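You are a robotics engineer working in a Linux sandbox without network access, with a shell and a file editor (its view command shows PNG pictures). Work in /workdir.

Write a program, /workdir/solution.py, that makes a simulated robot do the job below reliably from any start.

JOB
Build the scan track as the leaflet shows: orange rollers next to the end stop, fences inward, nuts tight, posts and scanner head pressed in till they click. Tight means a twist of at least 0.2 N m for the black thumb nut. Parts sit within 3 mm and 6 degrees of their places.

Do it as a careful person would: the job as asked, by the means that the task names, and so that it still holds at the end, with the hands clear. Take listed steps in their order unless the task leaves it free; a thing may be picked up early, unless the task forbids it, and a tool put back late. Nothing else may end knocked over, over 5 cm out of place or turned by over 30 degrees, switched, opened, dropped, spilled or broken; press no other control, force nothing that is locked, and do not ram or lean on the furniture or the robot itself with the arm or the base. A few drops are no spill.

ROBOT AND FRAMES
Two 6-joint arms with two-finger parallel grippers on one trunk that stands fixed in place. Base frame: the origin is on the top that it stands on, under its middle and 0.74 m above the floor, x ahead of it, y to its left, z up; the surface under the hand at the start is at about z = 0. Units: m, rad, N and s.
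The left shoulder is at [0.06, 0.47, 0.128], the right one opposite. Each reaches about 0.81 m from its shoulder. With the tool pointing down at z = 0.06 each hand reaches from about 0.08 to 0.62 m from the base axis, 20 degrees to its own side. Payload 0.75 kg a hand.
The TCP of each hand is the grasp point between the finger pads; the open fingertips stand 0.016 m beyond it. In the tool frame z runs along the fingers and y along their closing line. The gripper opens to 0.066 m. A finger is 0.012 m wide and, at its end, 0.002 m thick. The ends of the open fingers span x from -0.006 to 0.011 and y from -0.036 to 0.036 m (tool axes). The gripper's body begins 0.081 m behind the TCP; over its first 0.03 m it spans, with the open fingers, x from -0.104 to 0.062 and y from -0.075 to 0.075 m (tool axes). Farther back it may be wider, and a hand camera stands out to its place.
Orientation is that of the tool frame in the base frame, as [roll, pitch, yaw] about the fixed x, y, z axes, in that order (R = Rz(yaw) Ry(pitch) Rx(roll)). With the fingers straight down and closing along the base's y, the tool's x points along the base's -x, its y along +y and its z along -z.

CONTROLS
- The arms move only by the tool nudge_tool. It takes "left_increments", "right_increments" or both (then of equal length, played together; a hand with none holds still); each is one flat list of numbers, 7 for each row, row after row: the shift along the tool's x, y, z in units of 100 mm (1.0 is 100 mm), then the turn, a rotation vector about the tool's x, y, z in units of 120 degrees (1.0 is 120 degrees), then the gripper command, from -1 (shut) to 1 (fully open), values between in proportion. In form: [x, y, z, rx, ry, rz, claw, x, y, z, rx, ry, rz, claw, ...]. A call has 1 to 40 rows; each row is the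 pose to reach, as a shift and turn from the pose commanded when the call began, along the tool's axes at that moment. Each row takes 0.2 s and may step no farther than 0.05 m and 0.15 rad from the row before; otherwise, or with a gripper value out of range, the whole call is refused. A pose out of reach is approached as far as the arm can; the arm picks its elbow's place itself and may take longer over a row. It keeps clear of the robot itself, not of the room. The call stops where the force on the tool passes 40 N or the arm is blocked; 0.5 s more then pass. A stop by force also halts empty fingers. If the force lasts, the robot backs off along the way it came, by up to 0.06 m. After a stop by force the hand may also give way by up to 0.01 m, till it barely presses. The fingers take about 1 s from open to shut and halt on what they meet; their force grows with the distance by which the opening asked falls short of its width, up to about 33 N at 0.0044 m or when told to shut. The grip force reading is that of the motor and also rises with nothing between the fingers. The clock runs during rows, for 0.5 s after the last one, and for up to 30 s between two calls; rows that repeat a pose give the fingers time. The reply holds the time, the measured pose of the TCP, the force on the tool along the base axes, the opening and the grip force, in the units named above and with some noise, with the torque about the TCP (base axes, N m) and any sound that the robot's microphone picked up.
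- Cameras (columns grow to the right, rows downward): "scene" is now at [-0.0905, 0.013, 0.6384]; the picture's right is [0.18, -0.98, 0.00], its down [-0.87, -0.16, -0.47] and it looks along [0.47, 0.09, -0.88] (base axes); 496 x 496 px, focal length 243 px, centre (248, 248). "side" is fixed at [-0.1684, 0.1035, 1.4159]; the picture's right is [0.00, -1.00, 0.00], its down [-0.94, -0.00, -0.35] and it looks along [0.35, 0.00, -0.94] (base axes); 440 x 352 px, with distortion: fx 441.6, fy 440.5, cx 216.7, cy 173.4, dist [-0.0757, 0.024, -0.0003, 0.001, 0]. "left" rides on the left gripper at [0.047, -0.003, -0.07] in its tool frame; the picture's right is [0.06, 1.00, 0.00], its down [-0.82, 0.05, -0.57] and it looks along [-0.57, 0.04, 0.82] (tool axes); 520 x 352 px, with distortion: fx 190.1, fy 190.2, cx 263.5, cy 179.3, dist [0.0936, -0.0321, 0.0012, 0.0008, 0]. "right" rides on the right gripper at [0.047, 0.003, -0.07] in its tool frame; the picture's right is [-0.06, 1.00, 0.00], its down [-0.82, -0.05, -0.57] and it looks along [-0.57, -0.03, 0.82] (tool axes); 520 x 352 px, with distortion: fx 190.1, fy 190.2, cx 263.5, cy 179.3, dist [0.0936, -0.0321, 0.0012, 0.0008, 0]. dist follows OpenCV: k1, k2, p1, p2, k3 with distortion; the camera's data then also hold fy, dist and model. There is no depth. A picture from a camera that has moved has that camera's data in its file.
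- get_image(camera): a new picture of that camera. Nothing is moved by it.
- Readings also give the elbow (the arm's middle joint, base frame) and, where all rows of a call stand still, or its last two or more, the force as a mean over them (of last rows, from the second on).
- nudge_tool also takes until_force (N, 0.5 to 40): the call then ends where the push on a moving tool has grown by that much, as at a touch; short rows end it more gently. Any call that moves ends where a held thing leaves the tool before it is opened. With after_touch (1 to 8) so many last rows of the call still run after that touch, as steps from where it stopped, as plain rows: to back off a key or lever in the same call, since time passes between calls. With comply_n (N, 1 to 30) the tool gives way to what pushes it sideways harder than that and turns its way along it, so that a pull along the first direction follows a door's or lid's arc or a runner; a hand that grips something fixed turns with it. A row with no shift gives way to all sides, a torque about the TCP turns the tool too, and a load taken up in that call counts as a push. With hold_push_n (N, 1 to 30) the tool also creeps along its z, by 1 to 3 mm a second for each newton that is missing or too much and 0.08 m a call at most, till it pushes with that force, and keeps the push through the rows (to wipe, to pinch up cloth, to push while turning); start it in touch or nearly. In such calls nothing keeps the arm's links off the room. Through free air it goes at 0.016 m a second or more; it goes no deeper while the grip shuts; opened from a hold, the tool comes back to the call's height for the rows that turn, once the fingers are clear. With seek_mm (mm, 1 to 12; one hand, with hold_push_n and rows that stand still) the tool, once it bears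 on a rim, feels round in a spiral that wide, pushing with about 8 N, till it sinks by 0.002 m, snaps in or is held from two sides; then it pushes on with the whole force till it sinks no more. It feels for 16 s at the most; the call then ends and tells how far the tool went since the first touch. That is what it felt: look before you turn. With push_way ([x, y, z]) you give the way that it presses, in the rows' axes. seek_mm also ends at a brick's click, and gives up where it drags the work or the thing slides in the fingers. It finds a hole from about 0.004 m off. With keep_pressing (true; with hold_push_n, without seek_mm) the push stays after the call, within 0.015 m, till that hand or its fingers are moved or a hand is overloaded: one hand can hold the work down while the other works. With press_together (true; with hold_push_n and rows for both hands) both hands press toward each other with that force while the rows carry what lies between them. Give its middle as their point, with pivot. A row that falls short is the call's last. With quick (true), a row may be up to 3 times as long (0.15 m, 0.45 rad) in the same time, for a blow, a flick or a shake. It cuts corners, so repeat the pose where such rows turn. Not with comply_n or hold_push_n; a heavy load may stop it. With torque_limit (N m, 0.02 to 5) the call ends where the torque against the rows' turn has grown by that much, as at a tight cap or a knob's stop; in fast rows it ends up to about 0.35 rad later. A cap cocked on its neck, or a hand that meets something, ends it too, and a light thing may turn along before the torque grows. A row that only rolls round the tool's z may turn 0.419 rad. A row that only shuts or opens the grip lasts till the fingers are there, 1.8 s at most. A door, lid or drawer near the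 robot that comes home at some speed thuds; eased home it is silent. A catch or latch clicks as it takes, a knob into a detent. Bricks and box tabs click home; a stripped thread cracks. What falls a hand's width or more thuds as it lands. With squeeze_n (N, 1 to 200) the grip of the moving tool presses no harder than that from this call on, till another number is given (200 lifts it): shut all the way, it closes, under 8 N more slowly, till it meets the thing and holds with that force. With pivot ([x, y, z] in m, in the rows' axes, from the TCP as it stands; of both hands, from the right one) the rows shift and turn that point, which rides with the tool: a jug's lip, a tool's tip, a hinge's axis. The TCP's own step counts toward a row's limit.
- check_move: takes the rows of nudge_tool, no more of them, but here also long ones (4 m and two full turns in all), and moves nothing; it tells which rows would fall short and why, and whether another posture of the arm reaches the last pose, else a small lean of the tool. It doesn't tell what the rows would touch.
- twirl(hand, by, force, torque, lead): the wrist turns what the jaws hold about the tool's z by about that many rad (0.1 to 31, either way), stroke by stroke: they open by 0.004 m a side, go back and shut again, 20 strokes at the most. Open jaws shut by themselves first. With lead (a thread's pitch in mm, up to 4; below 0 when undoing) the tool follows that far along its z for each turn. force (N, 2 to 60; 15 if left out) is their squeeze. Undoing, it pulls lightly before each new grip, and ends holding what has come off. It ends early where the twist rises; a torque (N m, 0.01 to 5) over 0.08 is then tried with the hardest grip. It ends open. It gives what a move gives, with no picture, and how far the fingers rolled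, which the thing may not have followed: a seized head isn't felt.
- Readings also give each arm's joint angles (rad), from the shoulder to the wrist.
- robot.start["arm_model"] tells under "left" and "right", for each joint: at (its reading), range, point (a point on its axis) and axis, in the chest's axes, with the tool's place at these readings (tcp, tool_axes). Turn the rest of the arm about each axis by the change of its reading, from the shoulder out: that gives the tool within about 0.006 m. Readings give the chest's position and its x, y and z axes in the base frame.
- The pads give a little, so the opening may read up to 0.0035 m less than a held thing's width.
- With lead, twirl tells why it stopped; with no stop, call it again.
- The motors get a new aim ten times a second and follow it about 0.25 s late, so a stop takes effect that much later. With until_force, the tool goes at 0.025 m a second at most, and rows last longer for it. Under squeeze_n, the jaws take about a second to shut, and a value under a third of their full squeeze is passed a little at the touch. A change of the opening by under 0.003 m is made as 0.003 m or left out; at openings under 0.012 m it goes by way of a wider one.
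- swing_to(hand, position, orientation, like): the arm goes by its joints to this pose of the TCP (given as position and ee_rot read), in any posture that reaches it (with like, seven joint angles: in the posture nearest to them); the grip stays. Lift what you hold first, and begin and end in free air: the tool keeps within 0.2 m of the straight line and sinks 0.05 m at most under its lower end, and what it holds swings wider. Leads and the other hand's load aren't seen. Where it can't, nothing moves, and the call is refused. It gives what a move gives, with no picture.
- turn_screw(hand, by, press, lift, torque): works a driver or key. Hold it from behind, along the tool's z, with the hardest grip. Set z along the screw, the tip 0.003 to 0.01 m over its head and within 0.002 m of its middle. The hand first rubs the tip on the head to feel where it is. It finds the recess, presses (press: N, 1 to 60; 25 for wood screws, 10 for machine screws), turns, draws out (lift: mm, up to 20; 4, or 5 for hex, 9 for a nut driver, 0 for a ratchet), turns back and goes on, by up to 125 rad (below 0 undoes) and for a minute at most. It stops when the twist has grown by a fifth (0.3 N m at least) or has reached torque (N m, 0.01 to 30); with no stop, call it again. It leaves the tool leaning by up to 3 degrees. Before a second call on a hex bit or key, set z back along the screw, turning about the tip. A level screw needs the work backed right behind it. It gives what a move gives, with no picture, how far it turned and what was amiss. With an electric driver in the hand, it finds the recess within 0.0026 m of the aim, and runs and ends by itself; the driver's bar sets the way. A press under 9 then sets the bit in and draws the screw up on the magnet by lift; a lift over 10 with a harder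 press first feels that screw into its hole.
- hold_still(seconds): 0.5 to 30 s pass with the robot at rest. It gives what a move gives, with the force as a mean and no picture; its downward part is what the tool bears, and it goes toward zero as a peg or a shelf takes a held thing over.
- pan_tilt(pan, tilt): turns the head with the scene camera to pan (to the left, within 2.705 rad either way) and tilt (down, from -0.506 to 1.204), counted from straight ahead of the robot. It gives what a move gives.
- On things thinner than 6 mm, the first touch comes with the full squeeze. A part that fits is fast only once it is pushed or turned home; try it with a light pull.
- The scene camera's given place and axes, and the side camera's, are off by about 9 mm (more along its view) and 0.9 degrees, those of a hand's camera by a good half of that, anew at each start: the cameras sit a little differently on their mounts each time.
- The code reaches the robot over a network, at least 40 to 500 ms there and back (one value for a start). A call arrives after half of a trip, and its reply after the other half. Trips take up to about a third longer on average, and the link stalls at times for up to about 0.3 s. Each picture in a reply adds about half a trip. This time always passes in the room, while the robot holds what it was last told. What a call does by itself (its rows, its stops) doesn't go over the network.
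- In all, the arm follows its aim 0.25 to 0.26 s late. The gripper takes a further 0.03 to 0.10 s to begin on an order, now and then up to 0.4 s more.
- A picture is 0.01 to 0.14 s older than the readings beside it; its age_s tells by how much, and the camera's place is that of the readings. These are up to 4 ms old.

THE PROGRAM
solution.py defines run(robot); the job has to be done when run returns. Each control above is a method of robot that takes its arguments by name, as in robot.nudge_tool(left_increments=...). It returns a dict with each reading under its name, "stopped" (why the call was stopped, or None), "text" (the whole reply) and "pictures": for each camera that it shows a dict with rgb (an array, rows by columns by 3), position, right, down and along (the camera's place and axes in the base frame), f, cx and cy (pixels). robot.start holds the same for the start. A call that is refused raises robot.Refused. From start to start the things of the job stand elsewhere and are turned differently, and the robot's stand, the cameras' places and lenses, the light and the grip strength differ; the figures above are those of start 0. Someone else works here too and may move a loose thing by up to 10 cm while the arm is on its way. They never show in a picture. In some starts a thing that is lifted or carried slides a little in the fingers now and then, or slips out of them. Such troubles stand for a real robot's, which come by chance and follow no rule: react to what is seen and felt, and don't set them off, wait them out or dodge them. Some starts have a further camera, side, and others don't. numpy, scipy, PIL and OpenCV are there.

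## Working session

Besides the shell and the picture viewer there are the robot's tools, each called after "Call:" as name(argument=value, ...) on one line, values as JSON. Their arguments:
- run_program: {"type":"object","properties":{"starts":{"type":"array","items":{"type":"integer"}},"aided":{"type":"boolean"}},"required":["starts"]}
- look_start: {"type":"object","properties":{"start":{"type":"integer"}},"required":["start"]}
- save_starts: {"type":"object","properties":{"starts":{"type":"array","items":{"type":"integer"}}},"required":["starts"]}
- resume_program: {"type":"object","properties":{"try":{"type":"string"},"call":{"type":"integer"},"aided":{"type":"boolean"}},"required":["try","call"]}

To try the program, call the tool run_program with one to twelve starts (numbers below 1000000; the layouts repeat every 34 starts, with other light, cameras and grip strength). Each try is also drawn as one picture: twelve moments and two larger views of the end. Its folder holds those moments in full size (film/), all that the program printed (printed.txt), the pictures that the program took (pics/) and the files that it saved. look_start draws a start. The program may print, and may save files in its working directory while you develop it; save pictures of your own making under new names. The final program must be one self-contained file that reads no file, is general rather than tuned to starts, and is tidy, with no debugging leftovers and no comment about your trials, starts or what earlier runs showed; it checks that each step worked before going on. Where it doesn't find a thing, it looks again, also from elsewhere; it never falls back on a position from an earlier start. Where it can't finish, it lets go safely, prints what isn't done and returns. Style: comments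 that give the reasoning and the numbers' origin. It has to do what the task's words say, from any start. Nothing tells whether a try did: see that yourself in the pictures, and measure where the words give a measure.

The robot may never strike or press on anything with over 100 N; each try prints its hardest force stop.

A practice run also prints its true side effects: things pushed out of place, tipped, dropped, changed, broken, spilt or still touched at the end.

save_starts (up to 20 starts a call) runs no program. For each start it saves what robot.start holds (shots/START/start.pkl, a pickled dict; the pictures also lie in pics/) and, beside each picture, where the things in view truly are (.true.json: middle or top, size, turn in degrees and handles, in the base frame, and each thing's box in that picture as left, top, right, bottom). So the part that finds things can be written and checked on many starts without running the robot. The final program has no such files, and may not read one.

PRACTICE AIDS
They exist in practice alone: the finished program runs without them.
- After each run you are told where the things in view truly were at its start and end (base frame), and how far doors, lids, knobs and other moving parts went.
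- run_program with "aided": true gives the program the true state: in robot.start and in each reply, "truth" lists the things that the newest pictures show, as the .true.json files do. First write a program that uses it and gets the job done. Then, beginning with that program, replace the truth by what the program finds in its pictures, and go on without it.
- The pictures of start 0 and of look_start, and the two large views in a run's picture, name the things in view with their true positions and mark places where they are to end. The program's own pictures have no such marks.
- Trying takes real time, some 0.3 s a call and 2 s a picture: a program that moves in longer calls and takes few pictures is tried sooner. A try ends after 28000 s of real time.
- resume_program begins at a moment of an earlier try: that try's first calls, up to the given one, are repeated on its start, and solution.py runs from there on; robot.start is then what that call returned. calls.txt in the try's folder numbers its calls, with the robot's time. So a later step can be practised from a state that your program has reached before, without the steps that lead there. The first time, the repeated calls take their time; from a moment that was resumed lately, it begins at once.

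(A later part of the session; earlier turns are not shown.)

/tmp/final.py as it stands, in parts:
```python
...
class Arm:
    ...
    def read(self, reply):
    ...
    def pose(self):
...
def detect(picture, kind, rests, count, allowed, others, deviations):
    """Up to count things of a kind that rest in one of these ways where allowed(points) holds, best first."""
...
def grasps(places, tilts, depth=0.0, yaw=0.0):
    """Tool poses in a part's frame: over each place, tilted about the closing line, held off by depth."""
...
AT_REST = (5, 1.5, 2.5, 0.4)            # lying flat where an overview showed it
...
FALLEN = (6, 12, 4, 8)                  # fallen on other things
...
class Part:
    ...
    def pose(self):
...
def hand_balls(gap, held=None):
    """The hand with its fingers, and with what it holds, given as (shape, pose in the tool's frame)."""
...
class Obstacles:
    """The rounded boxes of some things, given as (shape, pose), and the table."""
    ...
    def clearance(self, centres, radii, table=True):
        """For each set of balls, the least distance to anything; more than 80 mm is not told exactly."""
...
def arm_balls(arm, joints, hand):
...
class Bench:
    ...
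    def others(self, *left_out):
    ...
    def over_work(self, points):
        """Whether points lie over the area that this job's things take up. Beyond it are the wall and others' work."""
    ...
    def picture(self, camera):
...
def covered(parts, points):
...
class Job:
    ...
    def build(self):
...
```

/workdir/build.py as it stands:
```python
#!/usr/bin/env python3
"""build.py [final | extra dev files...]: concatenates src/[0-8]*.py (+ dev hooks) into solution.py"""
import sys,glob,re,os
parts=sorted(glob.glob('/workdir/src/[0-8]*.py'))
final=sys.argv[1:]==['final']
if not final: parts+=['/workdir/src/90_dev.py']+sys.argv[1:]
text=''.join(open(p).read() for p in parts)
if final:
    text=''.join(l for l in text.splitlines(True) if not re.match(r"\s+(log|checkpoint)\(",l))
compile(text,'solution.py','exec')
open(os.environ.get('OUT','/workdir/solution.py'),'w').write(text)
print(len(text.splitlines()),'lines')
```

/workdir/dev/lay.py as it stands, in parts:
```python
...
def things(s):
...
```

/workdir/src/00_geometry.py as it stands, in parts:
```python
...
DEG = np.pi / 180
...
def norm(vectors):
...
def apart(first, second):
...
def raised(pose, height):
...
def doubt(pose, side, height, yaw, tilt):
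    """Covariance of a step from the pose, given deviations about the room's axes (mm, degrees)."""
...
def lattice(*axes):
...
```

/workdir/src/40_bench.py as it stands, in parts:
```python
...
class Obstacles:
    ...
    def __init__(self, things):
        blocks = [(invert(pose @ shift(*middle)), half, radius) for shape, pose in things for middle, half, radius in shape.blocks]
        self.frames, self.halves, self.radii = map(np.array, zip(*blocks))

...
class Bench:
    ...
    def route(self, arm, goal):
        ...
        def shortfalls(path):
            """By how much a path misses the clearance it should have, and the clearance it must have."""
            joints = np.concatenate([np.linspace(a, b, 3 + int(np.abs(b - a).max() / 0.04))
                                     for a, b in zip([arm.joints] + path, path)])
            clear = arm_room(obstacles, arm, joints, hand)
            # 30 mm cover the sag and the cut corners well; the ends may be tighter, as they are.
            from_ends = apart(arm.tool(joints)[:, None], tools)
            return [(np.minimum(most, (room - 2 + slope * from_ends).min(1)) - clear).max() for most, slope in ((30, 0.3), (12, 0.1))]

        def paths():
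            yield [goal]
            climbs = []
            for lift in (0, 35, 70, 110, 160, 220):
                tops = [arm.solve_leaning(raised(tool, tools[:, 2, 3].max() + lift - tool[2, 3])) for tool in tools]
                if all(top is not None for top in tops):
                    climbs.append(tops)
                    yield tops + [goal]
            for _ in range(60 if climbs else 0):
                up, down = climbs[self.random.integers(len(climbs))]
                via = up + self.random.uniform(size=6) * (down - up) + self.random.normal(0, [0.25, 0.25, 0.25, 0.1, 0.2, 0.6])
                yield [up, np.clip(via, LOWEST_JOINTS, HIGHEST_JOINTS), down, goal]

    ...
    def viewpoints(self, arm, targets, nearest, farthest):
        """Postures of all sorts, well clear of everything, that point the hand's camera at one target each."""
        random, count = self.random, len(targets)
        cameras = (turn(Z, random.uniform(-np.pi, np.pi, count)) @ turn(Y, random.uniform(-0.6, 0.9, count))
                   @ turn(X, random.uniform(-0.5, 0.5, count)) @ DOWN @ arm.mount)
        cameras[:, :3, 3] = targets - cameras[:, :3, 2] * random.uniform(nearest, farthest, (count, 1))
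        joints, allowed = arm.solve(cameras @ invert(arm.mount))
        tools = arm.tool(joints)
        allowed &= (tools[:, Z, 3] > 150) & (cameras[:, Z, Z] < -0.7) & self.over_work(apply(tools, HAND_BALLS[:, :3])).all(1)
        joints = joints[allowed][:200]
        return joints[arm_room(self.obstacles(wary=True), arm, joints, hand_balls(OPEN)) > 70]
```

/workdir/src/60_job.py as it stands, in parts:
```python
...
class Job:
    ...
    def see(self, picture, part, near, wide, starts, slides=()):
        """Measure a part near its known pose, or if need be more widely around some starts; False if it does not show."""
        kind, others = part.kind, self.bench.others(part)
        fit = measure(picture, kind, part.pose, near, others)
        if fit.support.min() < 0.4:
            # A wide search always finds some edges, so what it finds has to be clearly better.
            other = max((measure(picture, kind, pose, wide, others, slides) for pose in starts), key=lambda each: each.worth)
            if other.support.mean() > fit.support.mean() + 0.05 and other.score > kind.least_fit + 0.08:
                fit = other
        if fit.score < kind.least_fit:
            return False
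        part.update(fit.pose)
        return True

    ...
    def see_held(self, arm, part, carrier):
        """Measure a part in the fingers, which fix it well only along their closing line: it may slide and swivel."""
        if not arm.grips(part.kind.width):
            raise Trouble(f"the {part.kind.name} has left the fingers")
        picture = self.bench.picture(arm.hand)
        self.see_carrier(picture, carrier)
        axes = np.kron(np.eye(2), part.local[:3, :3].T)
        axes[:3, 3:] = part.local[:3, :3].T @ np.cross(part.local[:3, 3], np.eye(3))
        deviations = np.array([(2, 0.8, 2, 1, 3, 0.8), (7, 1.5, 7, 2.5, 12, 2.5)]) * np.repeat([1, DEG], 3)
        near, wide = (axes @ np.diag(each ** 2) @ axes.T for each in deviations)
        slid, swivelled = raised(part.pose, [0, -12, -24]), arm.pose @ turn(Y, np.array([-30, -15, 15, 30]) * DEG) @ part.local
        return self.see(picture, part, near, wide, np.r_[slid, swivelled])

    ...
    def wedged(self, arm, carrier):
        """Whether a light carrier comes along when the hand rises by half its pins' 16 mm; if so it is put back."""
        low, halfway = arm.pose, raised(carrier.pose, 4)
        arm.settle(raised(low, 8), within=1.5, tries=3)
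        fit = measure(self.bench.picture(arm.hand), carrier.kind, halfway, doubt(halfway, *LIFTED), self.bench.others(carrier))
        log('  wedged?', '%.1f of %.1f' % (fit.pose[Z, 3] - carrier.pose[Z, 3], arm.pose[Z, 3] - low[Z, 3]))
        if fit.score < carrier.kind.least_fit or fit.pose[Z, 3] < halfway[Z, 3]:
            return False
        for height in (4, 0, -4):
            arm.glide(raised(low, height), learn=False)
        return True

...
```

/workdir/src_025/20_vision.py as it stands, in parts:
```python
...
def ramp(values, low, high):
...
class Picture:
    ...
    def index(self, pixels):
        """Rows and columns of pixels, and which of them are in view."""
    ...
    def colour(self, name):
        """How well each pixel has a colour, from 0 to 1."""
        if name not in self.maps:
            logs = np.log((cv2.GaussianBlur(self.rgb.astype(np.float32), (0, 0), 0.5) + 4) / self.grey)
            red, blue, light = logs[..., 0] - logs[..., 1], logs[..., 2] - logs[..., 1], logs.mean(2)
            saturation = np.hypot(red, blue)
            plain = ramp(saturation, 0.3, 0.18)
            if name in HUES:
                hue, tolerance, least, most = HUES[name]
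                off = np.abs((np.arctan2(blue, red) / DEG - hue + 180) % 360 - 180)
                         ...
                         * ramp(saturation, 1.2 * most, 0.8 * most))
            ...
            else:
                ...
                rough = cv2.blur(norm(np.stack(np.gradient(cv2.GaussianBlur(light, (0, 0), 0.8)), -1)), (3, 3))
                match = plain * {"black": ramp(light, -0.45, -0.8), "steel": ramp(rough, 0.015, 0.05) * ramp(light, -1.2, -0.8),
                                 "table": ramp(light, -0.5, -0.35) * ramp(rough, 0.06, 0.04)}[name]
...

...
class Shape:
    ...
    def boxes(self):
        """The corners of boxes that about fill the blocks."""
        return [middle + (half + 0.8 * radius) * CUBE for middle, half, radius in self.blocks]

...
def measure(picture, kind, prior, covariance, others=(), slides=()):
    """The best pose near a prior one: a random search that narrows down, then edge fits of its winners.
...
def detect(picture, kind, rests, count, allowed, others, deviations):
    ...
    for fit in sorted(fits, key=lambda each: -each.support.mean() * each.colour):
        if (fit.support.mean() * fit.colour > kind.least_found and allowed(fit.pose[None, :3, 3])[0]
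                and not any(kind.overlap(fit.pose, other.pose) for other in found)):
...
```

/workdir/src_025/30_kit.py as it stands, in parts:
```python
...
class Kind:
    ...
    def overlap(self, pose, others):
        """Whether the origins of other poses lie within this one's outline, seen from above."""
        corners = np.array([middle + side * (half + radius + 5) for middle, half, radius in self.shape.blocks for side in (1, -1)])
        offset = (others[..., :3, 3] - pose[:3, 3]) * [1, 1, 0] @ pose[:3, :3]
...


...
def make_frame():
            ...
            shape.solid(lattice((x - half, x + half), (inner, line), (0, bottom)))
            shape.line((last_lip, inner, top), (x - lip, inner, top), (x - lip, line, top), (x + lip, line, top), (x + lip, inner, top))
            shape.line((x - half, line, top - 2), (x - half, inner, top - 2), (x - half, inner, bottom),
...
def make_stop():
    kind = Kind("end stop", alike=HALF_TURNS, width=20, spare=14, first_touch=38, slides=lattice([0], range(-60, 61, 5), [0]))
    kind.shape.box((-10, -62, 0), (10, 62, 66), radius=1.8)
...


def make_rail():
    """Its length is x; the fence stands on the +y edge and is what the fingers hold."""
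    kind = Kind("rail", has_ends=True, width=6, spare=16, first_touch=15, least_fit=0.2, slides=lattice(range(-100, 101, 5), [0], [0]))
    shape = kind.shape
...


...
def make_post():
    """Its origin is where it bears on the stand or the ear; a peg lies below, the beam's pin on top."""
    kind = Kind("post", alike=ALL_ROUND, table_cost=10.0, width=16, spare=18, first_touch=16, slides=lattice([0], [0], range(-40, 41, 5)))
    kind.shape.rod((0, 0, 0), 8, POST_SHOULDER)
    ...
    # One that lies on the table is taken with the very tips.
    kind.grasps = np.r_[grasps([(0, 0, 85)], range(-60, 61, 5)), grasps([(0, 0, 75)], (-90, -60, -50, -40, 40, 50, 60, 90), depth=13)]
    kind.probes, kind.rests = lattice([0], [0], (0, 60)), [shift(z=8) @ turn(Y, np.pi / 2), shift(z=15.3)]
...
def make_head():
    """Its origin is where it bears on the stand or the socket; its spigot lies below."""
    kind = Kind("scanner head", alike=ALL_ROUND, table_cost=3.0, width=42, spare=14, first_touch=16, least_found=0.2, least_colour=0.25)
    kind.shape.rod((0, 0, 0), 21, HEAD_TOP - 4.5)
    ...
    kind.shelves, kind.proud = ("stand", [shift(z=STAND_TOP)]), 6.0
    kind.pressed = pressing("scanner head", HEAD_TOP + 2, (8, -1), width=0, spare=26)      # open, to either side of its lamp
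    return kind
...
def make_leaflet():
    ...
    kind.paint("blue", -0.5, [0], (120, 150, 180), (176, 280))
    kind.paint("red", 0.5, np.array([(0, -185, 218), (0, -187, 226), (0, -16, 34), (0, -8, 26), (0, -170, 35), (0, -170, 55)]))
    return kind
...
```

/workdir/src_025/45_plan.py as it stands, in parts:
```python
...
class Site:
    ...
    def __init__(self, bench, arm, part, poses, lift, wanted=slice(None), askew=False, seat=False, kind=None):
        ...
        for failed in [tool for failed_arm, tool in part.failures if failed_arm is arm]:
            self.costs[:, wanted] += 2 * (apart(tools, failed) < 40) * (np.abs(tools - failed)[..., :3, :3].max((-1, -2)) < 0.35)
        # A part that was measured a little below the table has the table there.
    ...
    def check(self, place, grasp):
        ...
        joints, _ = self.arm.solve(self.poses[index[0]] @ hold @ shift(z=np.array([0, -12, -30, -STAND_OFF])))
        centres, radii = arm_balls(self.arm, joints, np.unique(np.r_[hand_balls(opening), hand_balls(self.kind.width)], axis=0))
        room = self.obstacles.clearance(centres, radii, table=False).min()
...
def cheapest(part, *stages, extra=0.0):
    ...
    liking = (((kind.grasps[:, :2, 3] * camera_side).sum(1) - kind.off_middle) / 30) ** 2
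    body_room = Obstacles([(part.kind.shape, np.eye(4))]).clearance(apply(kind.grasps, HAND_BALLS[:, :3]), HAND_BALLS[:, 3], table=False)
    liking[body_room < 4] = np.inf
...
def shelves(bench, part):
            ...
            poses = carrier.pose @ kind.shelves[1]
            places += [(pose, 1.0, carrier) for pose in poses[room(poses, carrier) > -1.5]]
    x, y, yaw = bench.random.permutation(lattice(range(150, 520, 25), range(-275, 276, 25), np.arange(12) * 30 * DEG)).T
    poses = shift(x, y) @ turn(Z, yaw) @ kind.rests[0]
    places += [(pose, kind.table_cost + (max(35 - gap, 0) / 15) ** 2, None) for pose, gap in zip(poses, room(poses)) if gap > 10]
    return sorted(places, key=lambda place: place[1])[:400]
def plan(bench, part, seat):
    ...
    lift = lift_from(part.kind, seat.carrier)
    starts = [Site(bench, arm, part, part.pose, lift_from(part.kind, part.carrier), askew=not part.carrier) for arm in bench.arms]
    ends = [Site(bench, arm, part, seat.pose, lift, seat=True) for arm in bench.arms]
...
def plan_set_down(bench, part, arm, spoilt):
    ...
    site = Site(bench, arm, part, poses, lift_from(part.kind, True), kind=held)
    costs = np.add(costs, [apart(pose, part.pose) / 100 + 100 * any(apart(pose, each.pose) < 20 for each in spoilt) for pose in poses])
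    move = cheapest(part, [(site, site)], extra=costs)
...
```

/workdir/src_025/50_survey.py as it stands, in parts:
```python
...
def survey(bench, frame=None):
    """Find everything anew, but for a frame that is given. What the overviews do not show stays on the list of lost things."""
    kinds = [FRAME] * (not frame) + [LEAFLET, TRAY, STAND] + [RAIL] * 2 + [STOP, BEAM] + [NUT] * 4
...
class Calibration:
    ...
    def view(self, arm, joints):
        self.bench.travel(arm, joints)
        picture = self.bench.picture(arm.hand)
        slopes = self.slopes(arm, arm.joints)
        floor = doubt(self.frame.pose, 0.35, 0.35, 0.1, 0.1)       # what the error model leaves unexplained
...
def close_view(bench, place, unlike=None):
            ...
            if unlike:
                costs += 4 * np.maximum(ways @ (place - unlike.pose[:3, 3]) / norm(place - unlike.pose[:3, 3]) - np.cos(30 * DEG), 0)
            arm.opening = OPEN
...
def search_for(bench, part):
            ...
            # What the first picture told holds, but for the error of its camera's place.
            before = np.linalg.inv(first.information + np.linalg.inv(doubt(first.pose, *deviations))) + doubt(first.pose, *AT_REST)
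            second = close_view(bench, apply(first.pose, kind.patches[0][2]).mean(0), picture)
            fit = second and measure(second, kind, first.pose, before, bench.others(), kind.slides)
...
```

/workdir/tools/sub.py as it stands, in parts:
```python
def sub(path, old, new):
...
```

```bash
cd /workdir && OUT=/tmp/before.py python3 build.py final && sed -n 100,104p src/20_vision.py && PYTHONPATH=tools:$PYTHONPATH python3 - <<'EOF'
from sub import sub
def wrap(f, old, at, indent):
    i = old.index(at)
    sub(f, old, old[:i].rstrip() + '\n' + ' ' * indent + old[i:])
wrap('20', 'ramp(light, -0.45, -0.8), "steel": ramp(rough', '"steel"', 33)
wrap('30', 'corners = np.array([middle + side * (half + radius + 5) for middle', 'for middle', 28)
wrap('30', '(x - lip, inner, top), (x - lip, line, top), (x + lip, line, top), (x + lip, inner, top))', '(x + lip, line', 23)
wrap('30', 'first_touch=38, slides=', 'slides=', 16)
wrap('30', 'least_fit=0.2, slides=lattice(range(-100', 'slides=', 16)
wrap('30', 'first_touch=16, slides=lattice([0], [0]', 'slides=', 16)
wrap('30', 'range(-60, 61, 5)), grasps([(0, 0, 75)]', 'grasps([(0, 0, 75', 24)
wrap('30', 'first_touch=16, least_found=0.2', 'least_found', 16)
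sub('30', 'width=0, spare=26)      # open, to either side of its lamp', 'width=0, spare=26)      # open, astride its lamp')
wrap('30', '(0, -16, 34), (0, -8, 26), (0, -170, 35)', '(0, -170, 35)', 37)
wrap('40', 'half, radius) for shape, pose in things for middle', 'for shape', 18)
wrap('40', '- clear).max() for most, slope in', 'for most', 20)
sub('40', 'via = up + self.random.uniform(size=6) * (down - up) + self.random.normal(0, [0.25, 0.25, 0.25, 0.1, 0.2, 0.6])',
 'via = (up + self.random.uniform(size=6) * (down - up)\n                       + self.random.normal(0, [0.25, 0.25, 0.25, 0.1, 0.2, 0.6]))')
sub('40', '(cameras[:, Z, Z] < -0.7) & self.over_work(', '(cameras[:, Z, Z] < -0.7)\n        allowed &= self.over_work(')
sub('45', 'self.costs[:, wanted] += 2 * (apart(tools, failed) < 40) * (np.abs(tools - failed)[..., :3, :3].max((-1, -2)) < 0.35)',
 'turned = np.abs(tools - failed)[..., :3, :3].max((-1, -2))\n            self.costs[:, wanted] += 2 * (apart(tools, failed) < 40) * (turned < 0.35)')
sub('45', 'centres, radii = arm_balls(self.arm, joints, np.unique(np.r_[hand_balls(opening), hand_balls(self.kind.width)], axis=0))',
 'hand = np.unique(np.r_[hand_balls(opening), hand_balls(self.kind.width)], axis=0)\n        centres, radii = arm_balls(self.arm, joints, hand)')
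sub('45', 'body_room = Obstacles([(part.kind.shape, np.eye(4))]).clearance(', 'alone = Obstacles([(part.kind.shape, np.eye(4))])\n    body_room = alone.clearance(')
wrap('45', '** 2, None) for pose, gap in zip', 'for pose', 15)
wrap('45', 'askew=not part.carrier) for arm in bench.arms]', 'for arm', 14)
wrap('45', 'for each in spoilt) for pose in poses])', 'for pose in poses', 27)
sub('50', 'Find everything anew, but for a frame that is given. What the overviews do not show stays on the list of lost things.', 'Find everything anew, but for a frame that is given. What the overviews do not show stays listed as lost.')
sub('50', 'costs += 4 * np.maximum(ways @ (place - unlike.pose[:3, 3]) / norm(place - unlike.pose[:3, 3]) - np.cos(30 * DEG), 0)',
 'way = place - unlike.pose[:3, 3]\n                costs += 4 * np.maximum(ways @ way / norm(way) - np.cos(30 * DEG), 0)')
sub('50', 'before = np.linalg.inv(first.information + np.linalg.inv(doubt(first.pose, *deviations))) + doubt(first.pose, *AT_REST)',
 'before = np.linalg.inv(first.information + np.linalg.inv(doubt(first.pose, *deviations)))\n            before += doubt(first.pose, *AT_REST)')
sub('60', 'other = max((measure(picture, kind, pose, wide, others, slides) for pose in starts), key=lambda each: each.worth)',
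 'other = max((measure(picture, kind, pose, wide, others, slides) for pose in starts),\n                        key=lambda each: each.worth)')
sub('60', 'slid, swivelled = raised(part.pose, [0, -12, -24]), arm.pose @', 'slid = raised(part.pose, [0, -12, -24])\n        swivelled = arm.pose @')
sub('60', 'fit = measure(self.bench.picture(arm.hand), carrier.kind, halfway,', 'picture = self.bench.picture(arm.hand)\n        fit = measure(picture, carrier.kind, halfway,')
EOF
sed -n 152,192p src/50_survey.py; sed -n 55,68p src/45_plan.py
```

```text
2054 lines
                light = light - np.maximum(local_median(light, 2, 41), -0.35)
                rough = cv2.blur(norm(np.stack(np.gradient(cv2.GaussianBlur(light, (0, 0), 0.8)), -1)), (3, 3))
                match = plain * {"black": ramp(light, -0.45, -0.8), "steel": ramp(rough, 0.015, 0.05) * ramp(light, -1.2, -0.8),
                                 "table": ramp(light, -0.5, -0.35) * ramp(rough, 0.06, 0.04)}[name]
            self.maps[name] = match.astype(np.float32)
        raise Trouble("the frame is not where the hands saw it")
    bench.scene_error = bench.scene_error @ invert(picture.pose) @ frame.pose @ invert(fit.pose) @ picture.pose
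    survey(bench, frame)


def close_view(bench, place, unlike=None):
    """A picture of a place from the nearer hand: a steep one, which hides least, or one from 30 degrees off another."""
    for arm in sorted(bench.arms, key=lambda arm: norm(arm.foot[:3, 3] - place)):
        joints = bench.viewpoints(arm, np.tile(place, (800, 1)), 230, 330)
        if len(joints):
            ways = arm.camera(joints)[:, :3, Z]
            costs = ways[:, Z] + bench.random.uniform(0, 0.2, len(ways))
            if unlike:
                way = place - unlike.pose[:3, 3]
                costs += 4 * np.maximum(ways @ way / norm(way) - np.cos(30 * DEG), 0)
            arm.opening = OPEN
            bench.travel(arm, joints[costs.argmin()])
            return bench.picture(arm.hand)
    return None


def sightings(bench, picture, part):
    """Where a picture suggests that a lost part is: fits, each with its carrier and its deviations."""
    kind, place = part.kind, part.origin
    if place:       # it may only have been hard to see, or have dropped back to where it was taken from
        fit = measure(picture, kind, place.pose, doubt(place.pose, *ASKEW), bench.others(), kind.slides)
        if fit.clear(kind):
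            yield fit, place.carrier, ASKEW
    for fit in on_table(bench, picture, part, 2):
        yield fit, None, AT_REST
    if part.handled:        # it may have fallen on the frame, the tray or the stand, where its like must not pass for it
        picture = copy.copy(picture)
        picture.hidden = picture.hidden.copy()
        for other in bench.of_kind(kind):
            picture.hide(other.pose, kind.shape.boxes(), 1)
        below, rests = bench.of_kind(FRAME, TRAY, STAND, BEAM), [raised(kind.rests[0], level) for level in (20, 50)]
        for fit in detect(picture, kind, rests, 2, lambda points: covered(below, points) & (norm(points - part.pose[:3, 3]) < 250),
                          bench.others(), FALLEN):
            yield fit, None, FALLEN


        return index, self.holds[index[1:]], min(opening, OPEN)

    def check(self, place, grasp):
        """Add the cost of being near other things, which is slow to reckon. True if it was known already."""
        index, hold, opening = self.best(place, grasp)
        if self.checked[index]:
            return True
        joints, _ = self.arm.solve(self.poses[index[0]] @ hold @ shift(z=np.array([0, -12, -30, -STAND_OFF])))
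        hand = np.unique(np.r_[hand_balls(opening), hand_balls(self.kind.width)], axis=0)
        centres, radii = arm_balls(self.arm, joints, hand)
        room = self.obstacles.clearance(centres, radii, table=False).min()
        table = min(0, (apply(self.poses[index[0]], self.outline[:, :3])[:, 2] - self.outline[:, 3]).min())
        blocked = min(room, (centres[..., 2] - radii).min() - table, self.arm.own_room(joints).min() - 6) < 1
        # The hand's body and the forearm are less exactly known than the fingers.
```

```bash
cd /workdir && PYTHONPATH=tools:$PYTHONPATH python3 - <<'EOF'
from sub import sub
sub('50', '''        for fit in detect(picture, kind, rests, 2, lambda points: covered(below, points) & (norm(points - part.pose[:3, 3]) < 250),
                          bench.others(), FALLEN):''', '''        for fit in detect(picture, kind, rests, 2,
                          lambda points: covered(below, points) & (norm(points - part.pose[:3, 3]) < 250),
                          bench.others(), FALLEN):''')
EOF
OUT=/tmp/final.py python3 build.py final && python3 tools/lint.py /tmp/final.py && diff <(python3 -c "import ast;print(ast.unparse(ast.parse(open('/tmp/before.py').read())))") <(python3 -c "import ast;print(ast.unparse(ast.parse(open('/tmp/final.py').read())))") | cut -c1-200; sed -n 36,46p src/45_plan.py; sed -n 86,96p src/45_plan.py; grep -n "hand\b" src/45_plan.py
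```

```text
2079 lines
unused names []
unused attrs []
unused defs []
undefined []
long []
words []
1108c1108,1109
<         allowed &= (tools[:, Z, 3] > 150) & (cameras[:, Z, Z] < -0.7) & self.over_work(apply(tools, HAND_BALLS[:, :3])).all(1)
---
>         allowed &= (tools[:, Z, 3] > 150) & (cameras[:, Z, Z] < -0.7)
>         allowed &= self.over_work(apply(tools, HAND_BALLS[:, :3])).all(1)
1142c1143,1144
<             self.costs[:, wanted] += 2 * (apart(tools, failed) < 40) * (np.abs(tools - failed)[..., :3, :3].max((-1, -2)) < 0.35)
---
>             turned = np.abs(tools - failed)[..., :3, :3].max((-1, -2))
>             self.costs[:, wanted] += 2 * (apart(tools, failed) < 40) * (turned < 0.35)
1161c1163,1164
<         centres, radii = arm_balls(self.arm, joints, np.unique(np.r_[hand_balls(opening), hand_balls(self.kind.width)], axis=0))
---
>         hand = np.unique(np.r_[hand_balls(opening), hand_balls(self.kind.width)], axis=0)
>         centres, radii = arm_balls(self.arm, joints, hand)
1185c1188,1189
<     body_room = Obstacles([(part.kind.shape, np.eye(4))]).clearance(apply(kind.grasps, HAND_BALLS[:, :3]), HAND_BALLS[:, 3], table=False)
---
>     alone = Obstacles([(part.kind.shape, np.eye(4))])
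>     body_room = alone.clearance(apply(kind.grasps, HAND_BALLS[:, :3]), HAND_BALLS[:, 3], table=False)
1284c1288
<     """Find everything anew, but for a frame that is given. What the overviews do not show stays on the list of lost things."""
---
>     """Find everything anew, but for a frame that is given. What the overviews do not show stays listed as lost."""
1395c1399,1400
<                 costs += 4 * np.maximum(ways @ (place - unlike.pose[:3, 3]) / norm(place - unlike.pose[:3, 3]) - np.cos(30 * DEG), 0)
---
>                 way = place - unlike.pose[:3, 3]
>                 costs += 4 * np.maximum(ways @ way / norm(way) - np.cos(30 * DEG), 0)
1428c1433,1434
<             before = np.linalg.inv(first.information + np.linalg.inv(doubt(first.pose, *deviations))) + doubt(first.pose, *AT_REST)
---
>             before = np.linalg.inv(first.information + np.linalg.inv(doubt(first.pose, *deviations)))
>             before += doubt(first.pose, *AT_REST)
1517c1523,1524
<         slid, swivelled = (raised(part.pose, [0, -12, -24]), arm.pose @ turn(Y, np.array([-30, -15, 15, 30]) * DEG) @ part.local)
---
>         slid = raised(part.pose, [0, -12, -24])
>         swivelled = arm.pose @ turn(Y, np.array([-30, -15, 15, 30]) * DEG) @ part.local
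1621c1628,1629
<         fit = measure(self.bench.picture(arm.hand), carrier.kind, halfway, doubt(halfway, *LIFTED), self.bench.others(carrier))
---
>         picture = self.bench.picture(arm.hand)
>         fit = measure(picture, carrier.kind, halfway, doubt(halfway, *LIFTED), self.bench.others(carrier))
                 + (np.maximum(0.85 - joints[..., 2].min(0), 0) / 0.2) ** 2
                 + (np.maximum(np.abs(joints[0, ..., 5]) - 2, 0) / 0.6) ** 2
                 + ((self.skews / [10, 10, 18]) ** 2).sum(1) + self.skews.any(1))
        self.costs = np.full((len(self.poses),) + self.holds.shape[:2], np.inf)
        self.costs[:, wanted] = np.where(allowed.all(0), costs + UNCHECKED, np.inf)
        for failed in [tool for failed_arm, tool in part.failures if failed_arm is arm]:
            turned = np.abs(tools - failed)[..., :3, :3].max((-1, -2))
            self.costs[:, wanted] += 2 * (apart(tools, failed) < 40) * (turned < 0.35)
        # A part that was measured a little below the table has the table there.
        self.outline = shape_balls(part.kind.shape, np.eye(4))
        self.least, self.checked = self.costs.min(2), np.zeros(self.costs.shape, bool)
def cheapest(part, *stages, extra=0.0):
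    """The first move of the best plan. Each stage lists a pair of sites for each arm; stages share a place."""
    kind = stages[0][0][0].kind
    camera_side = kind.grasps[:, :2, X] / norm(kind.grasps[:, :2, X])[:, None]
    liking = (((kind.grasps[:, :2, 3] * camera_side).sum(1) - kind.off_middle) / 30) ** 2
    alone = Obstacles([(part.kind.shape, np.eye(4))])
    body_room = alone.clearance(apply(kind.grasps, HAND_BALLS[:, :3]), HAND_BALLS[:, 3], table=False)
    liking[body_room < 4] = np.inf
    while True:
        totals = [np.array([start.least + end.least + liking for start, end in stage]) for stage in stages]
        sums = extra + sum(total.min((0, 2)) for total in totals)
5:STAND_OFF = 60          # the hand looks from this far behind its grasp
63:        hand = np.unique(np.r_[hand_balls(opening), hand_balls(self.kind.width)], axis=0)
64:        centres, radii = arm_balls(self.arm, joints, hand)
68:        # The hand's body and the forearm are less exactly known than the fingers.
147:    """The hand and grasp to press a seated part home with, or to tighten it."""
```

```bash
cd /workdir && grep -l Traceback runs/*/dev.log | head -20; python3 build.py && rm -rf src_031 && cp -r src src_031
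df -h /workdir | tail -1; du -sh runs
```

```text
runs/010_start2/dev.log
runs/011_start0/dev.log
runs/011_start5/dev.log
runs/014_start0/dev.log
runs/014_start5/dev.log
runs/014_start8/dev.log
runs/015_start0/dev.log
runs/015_start2/dev.log
runs/015_start5/dev.log
runs/015_start8/dev.log
2228 lines
/dev/vda        252G   12G   70G  15% /
9.8G	runs
```

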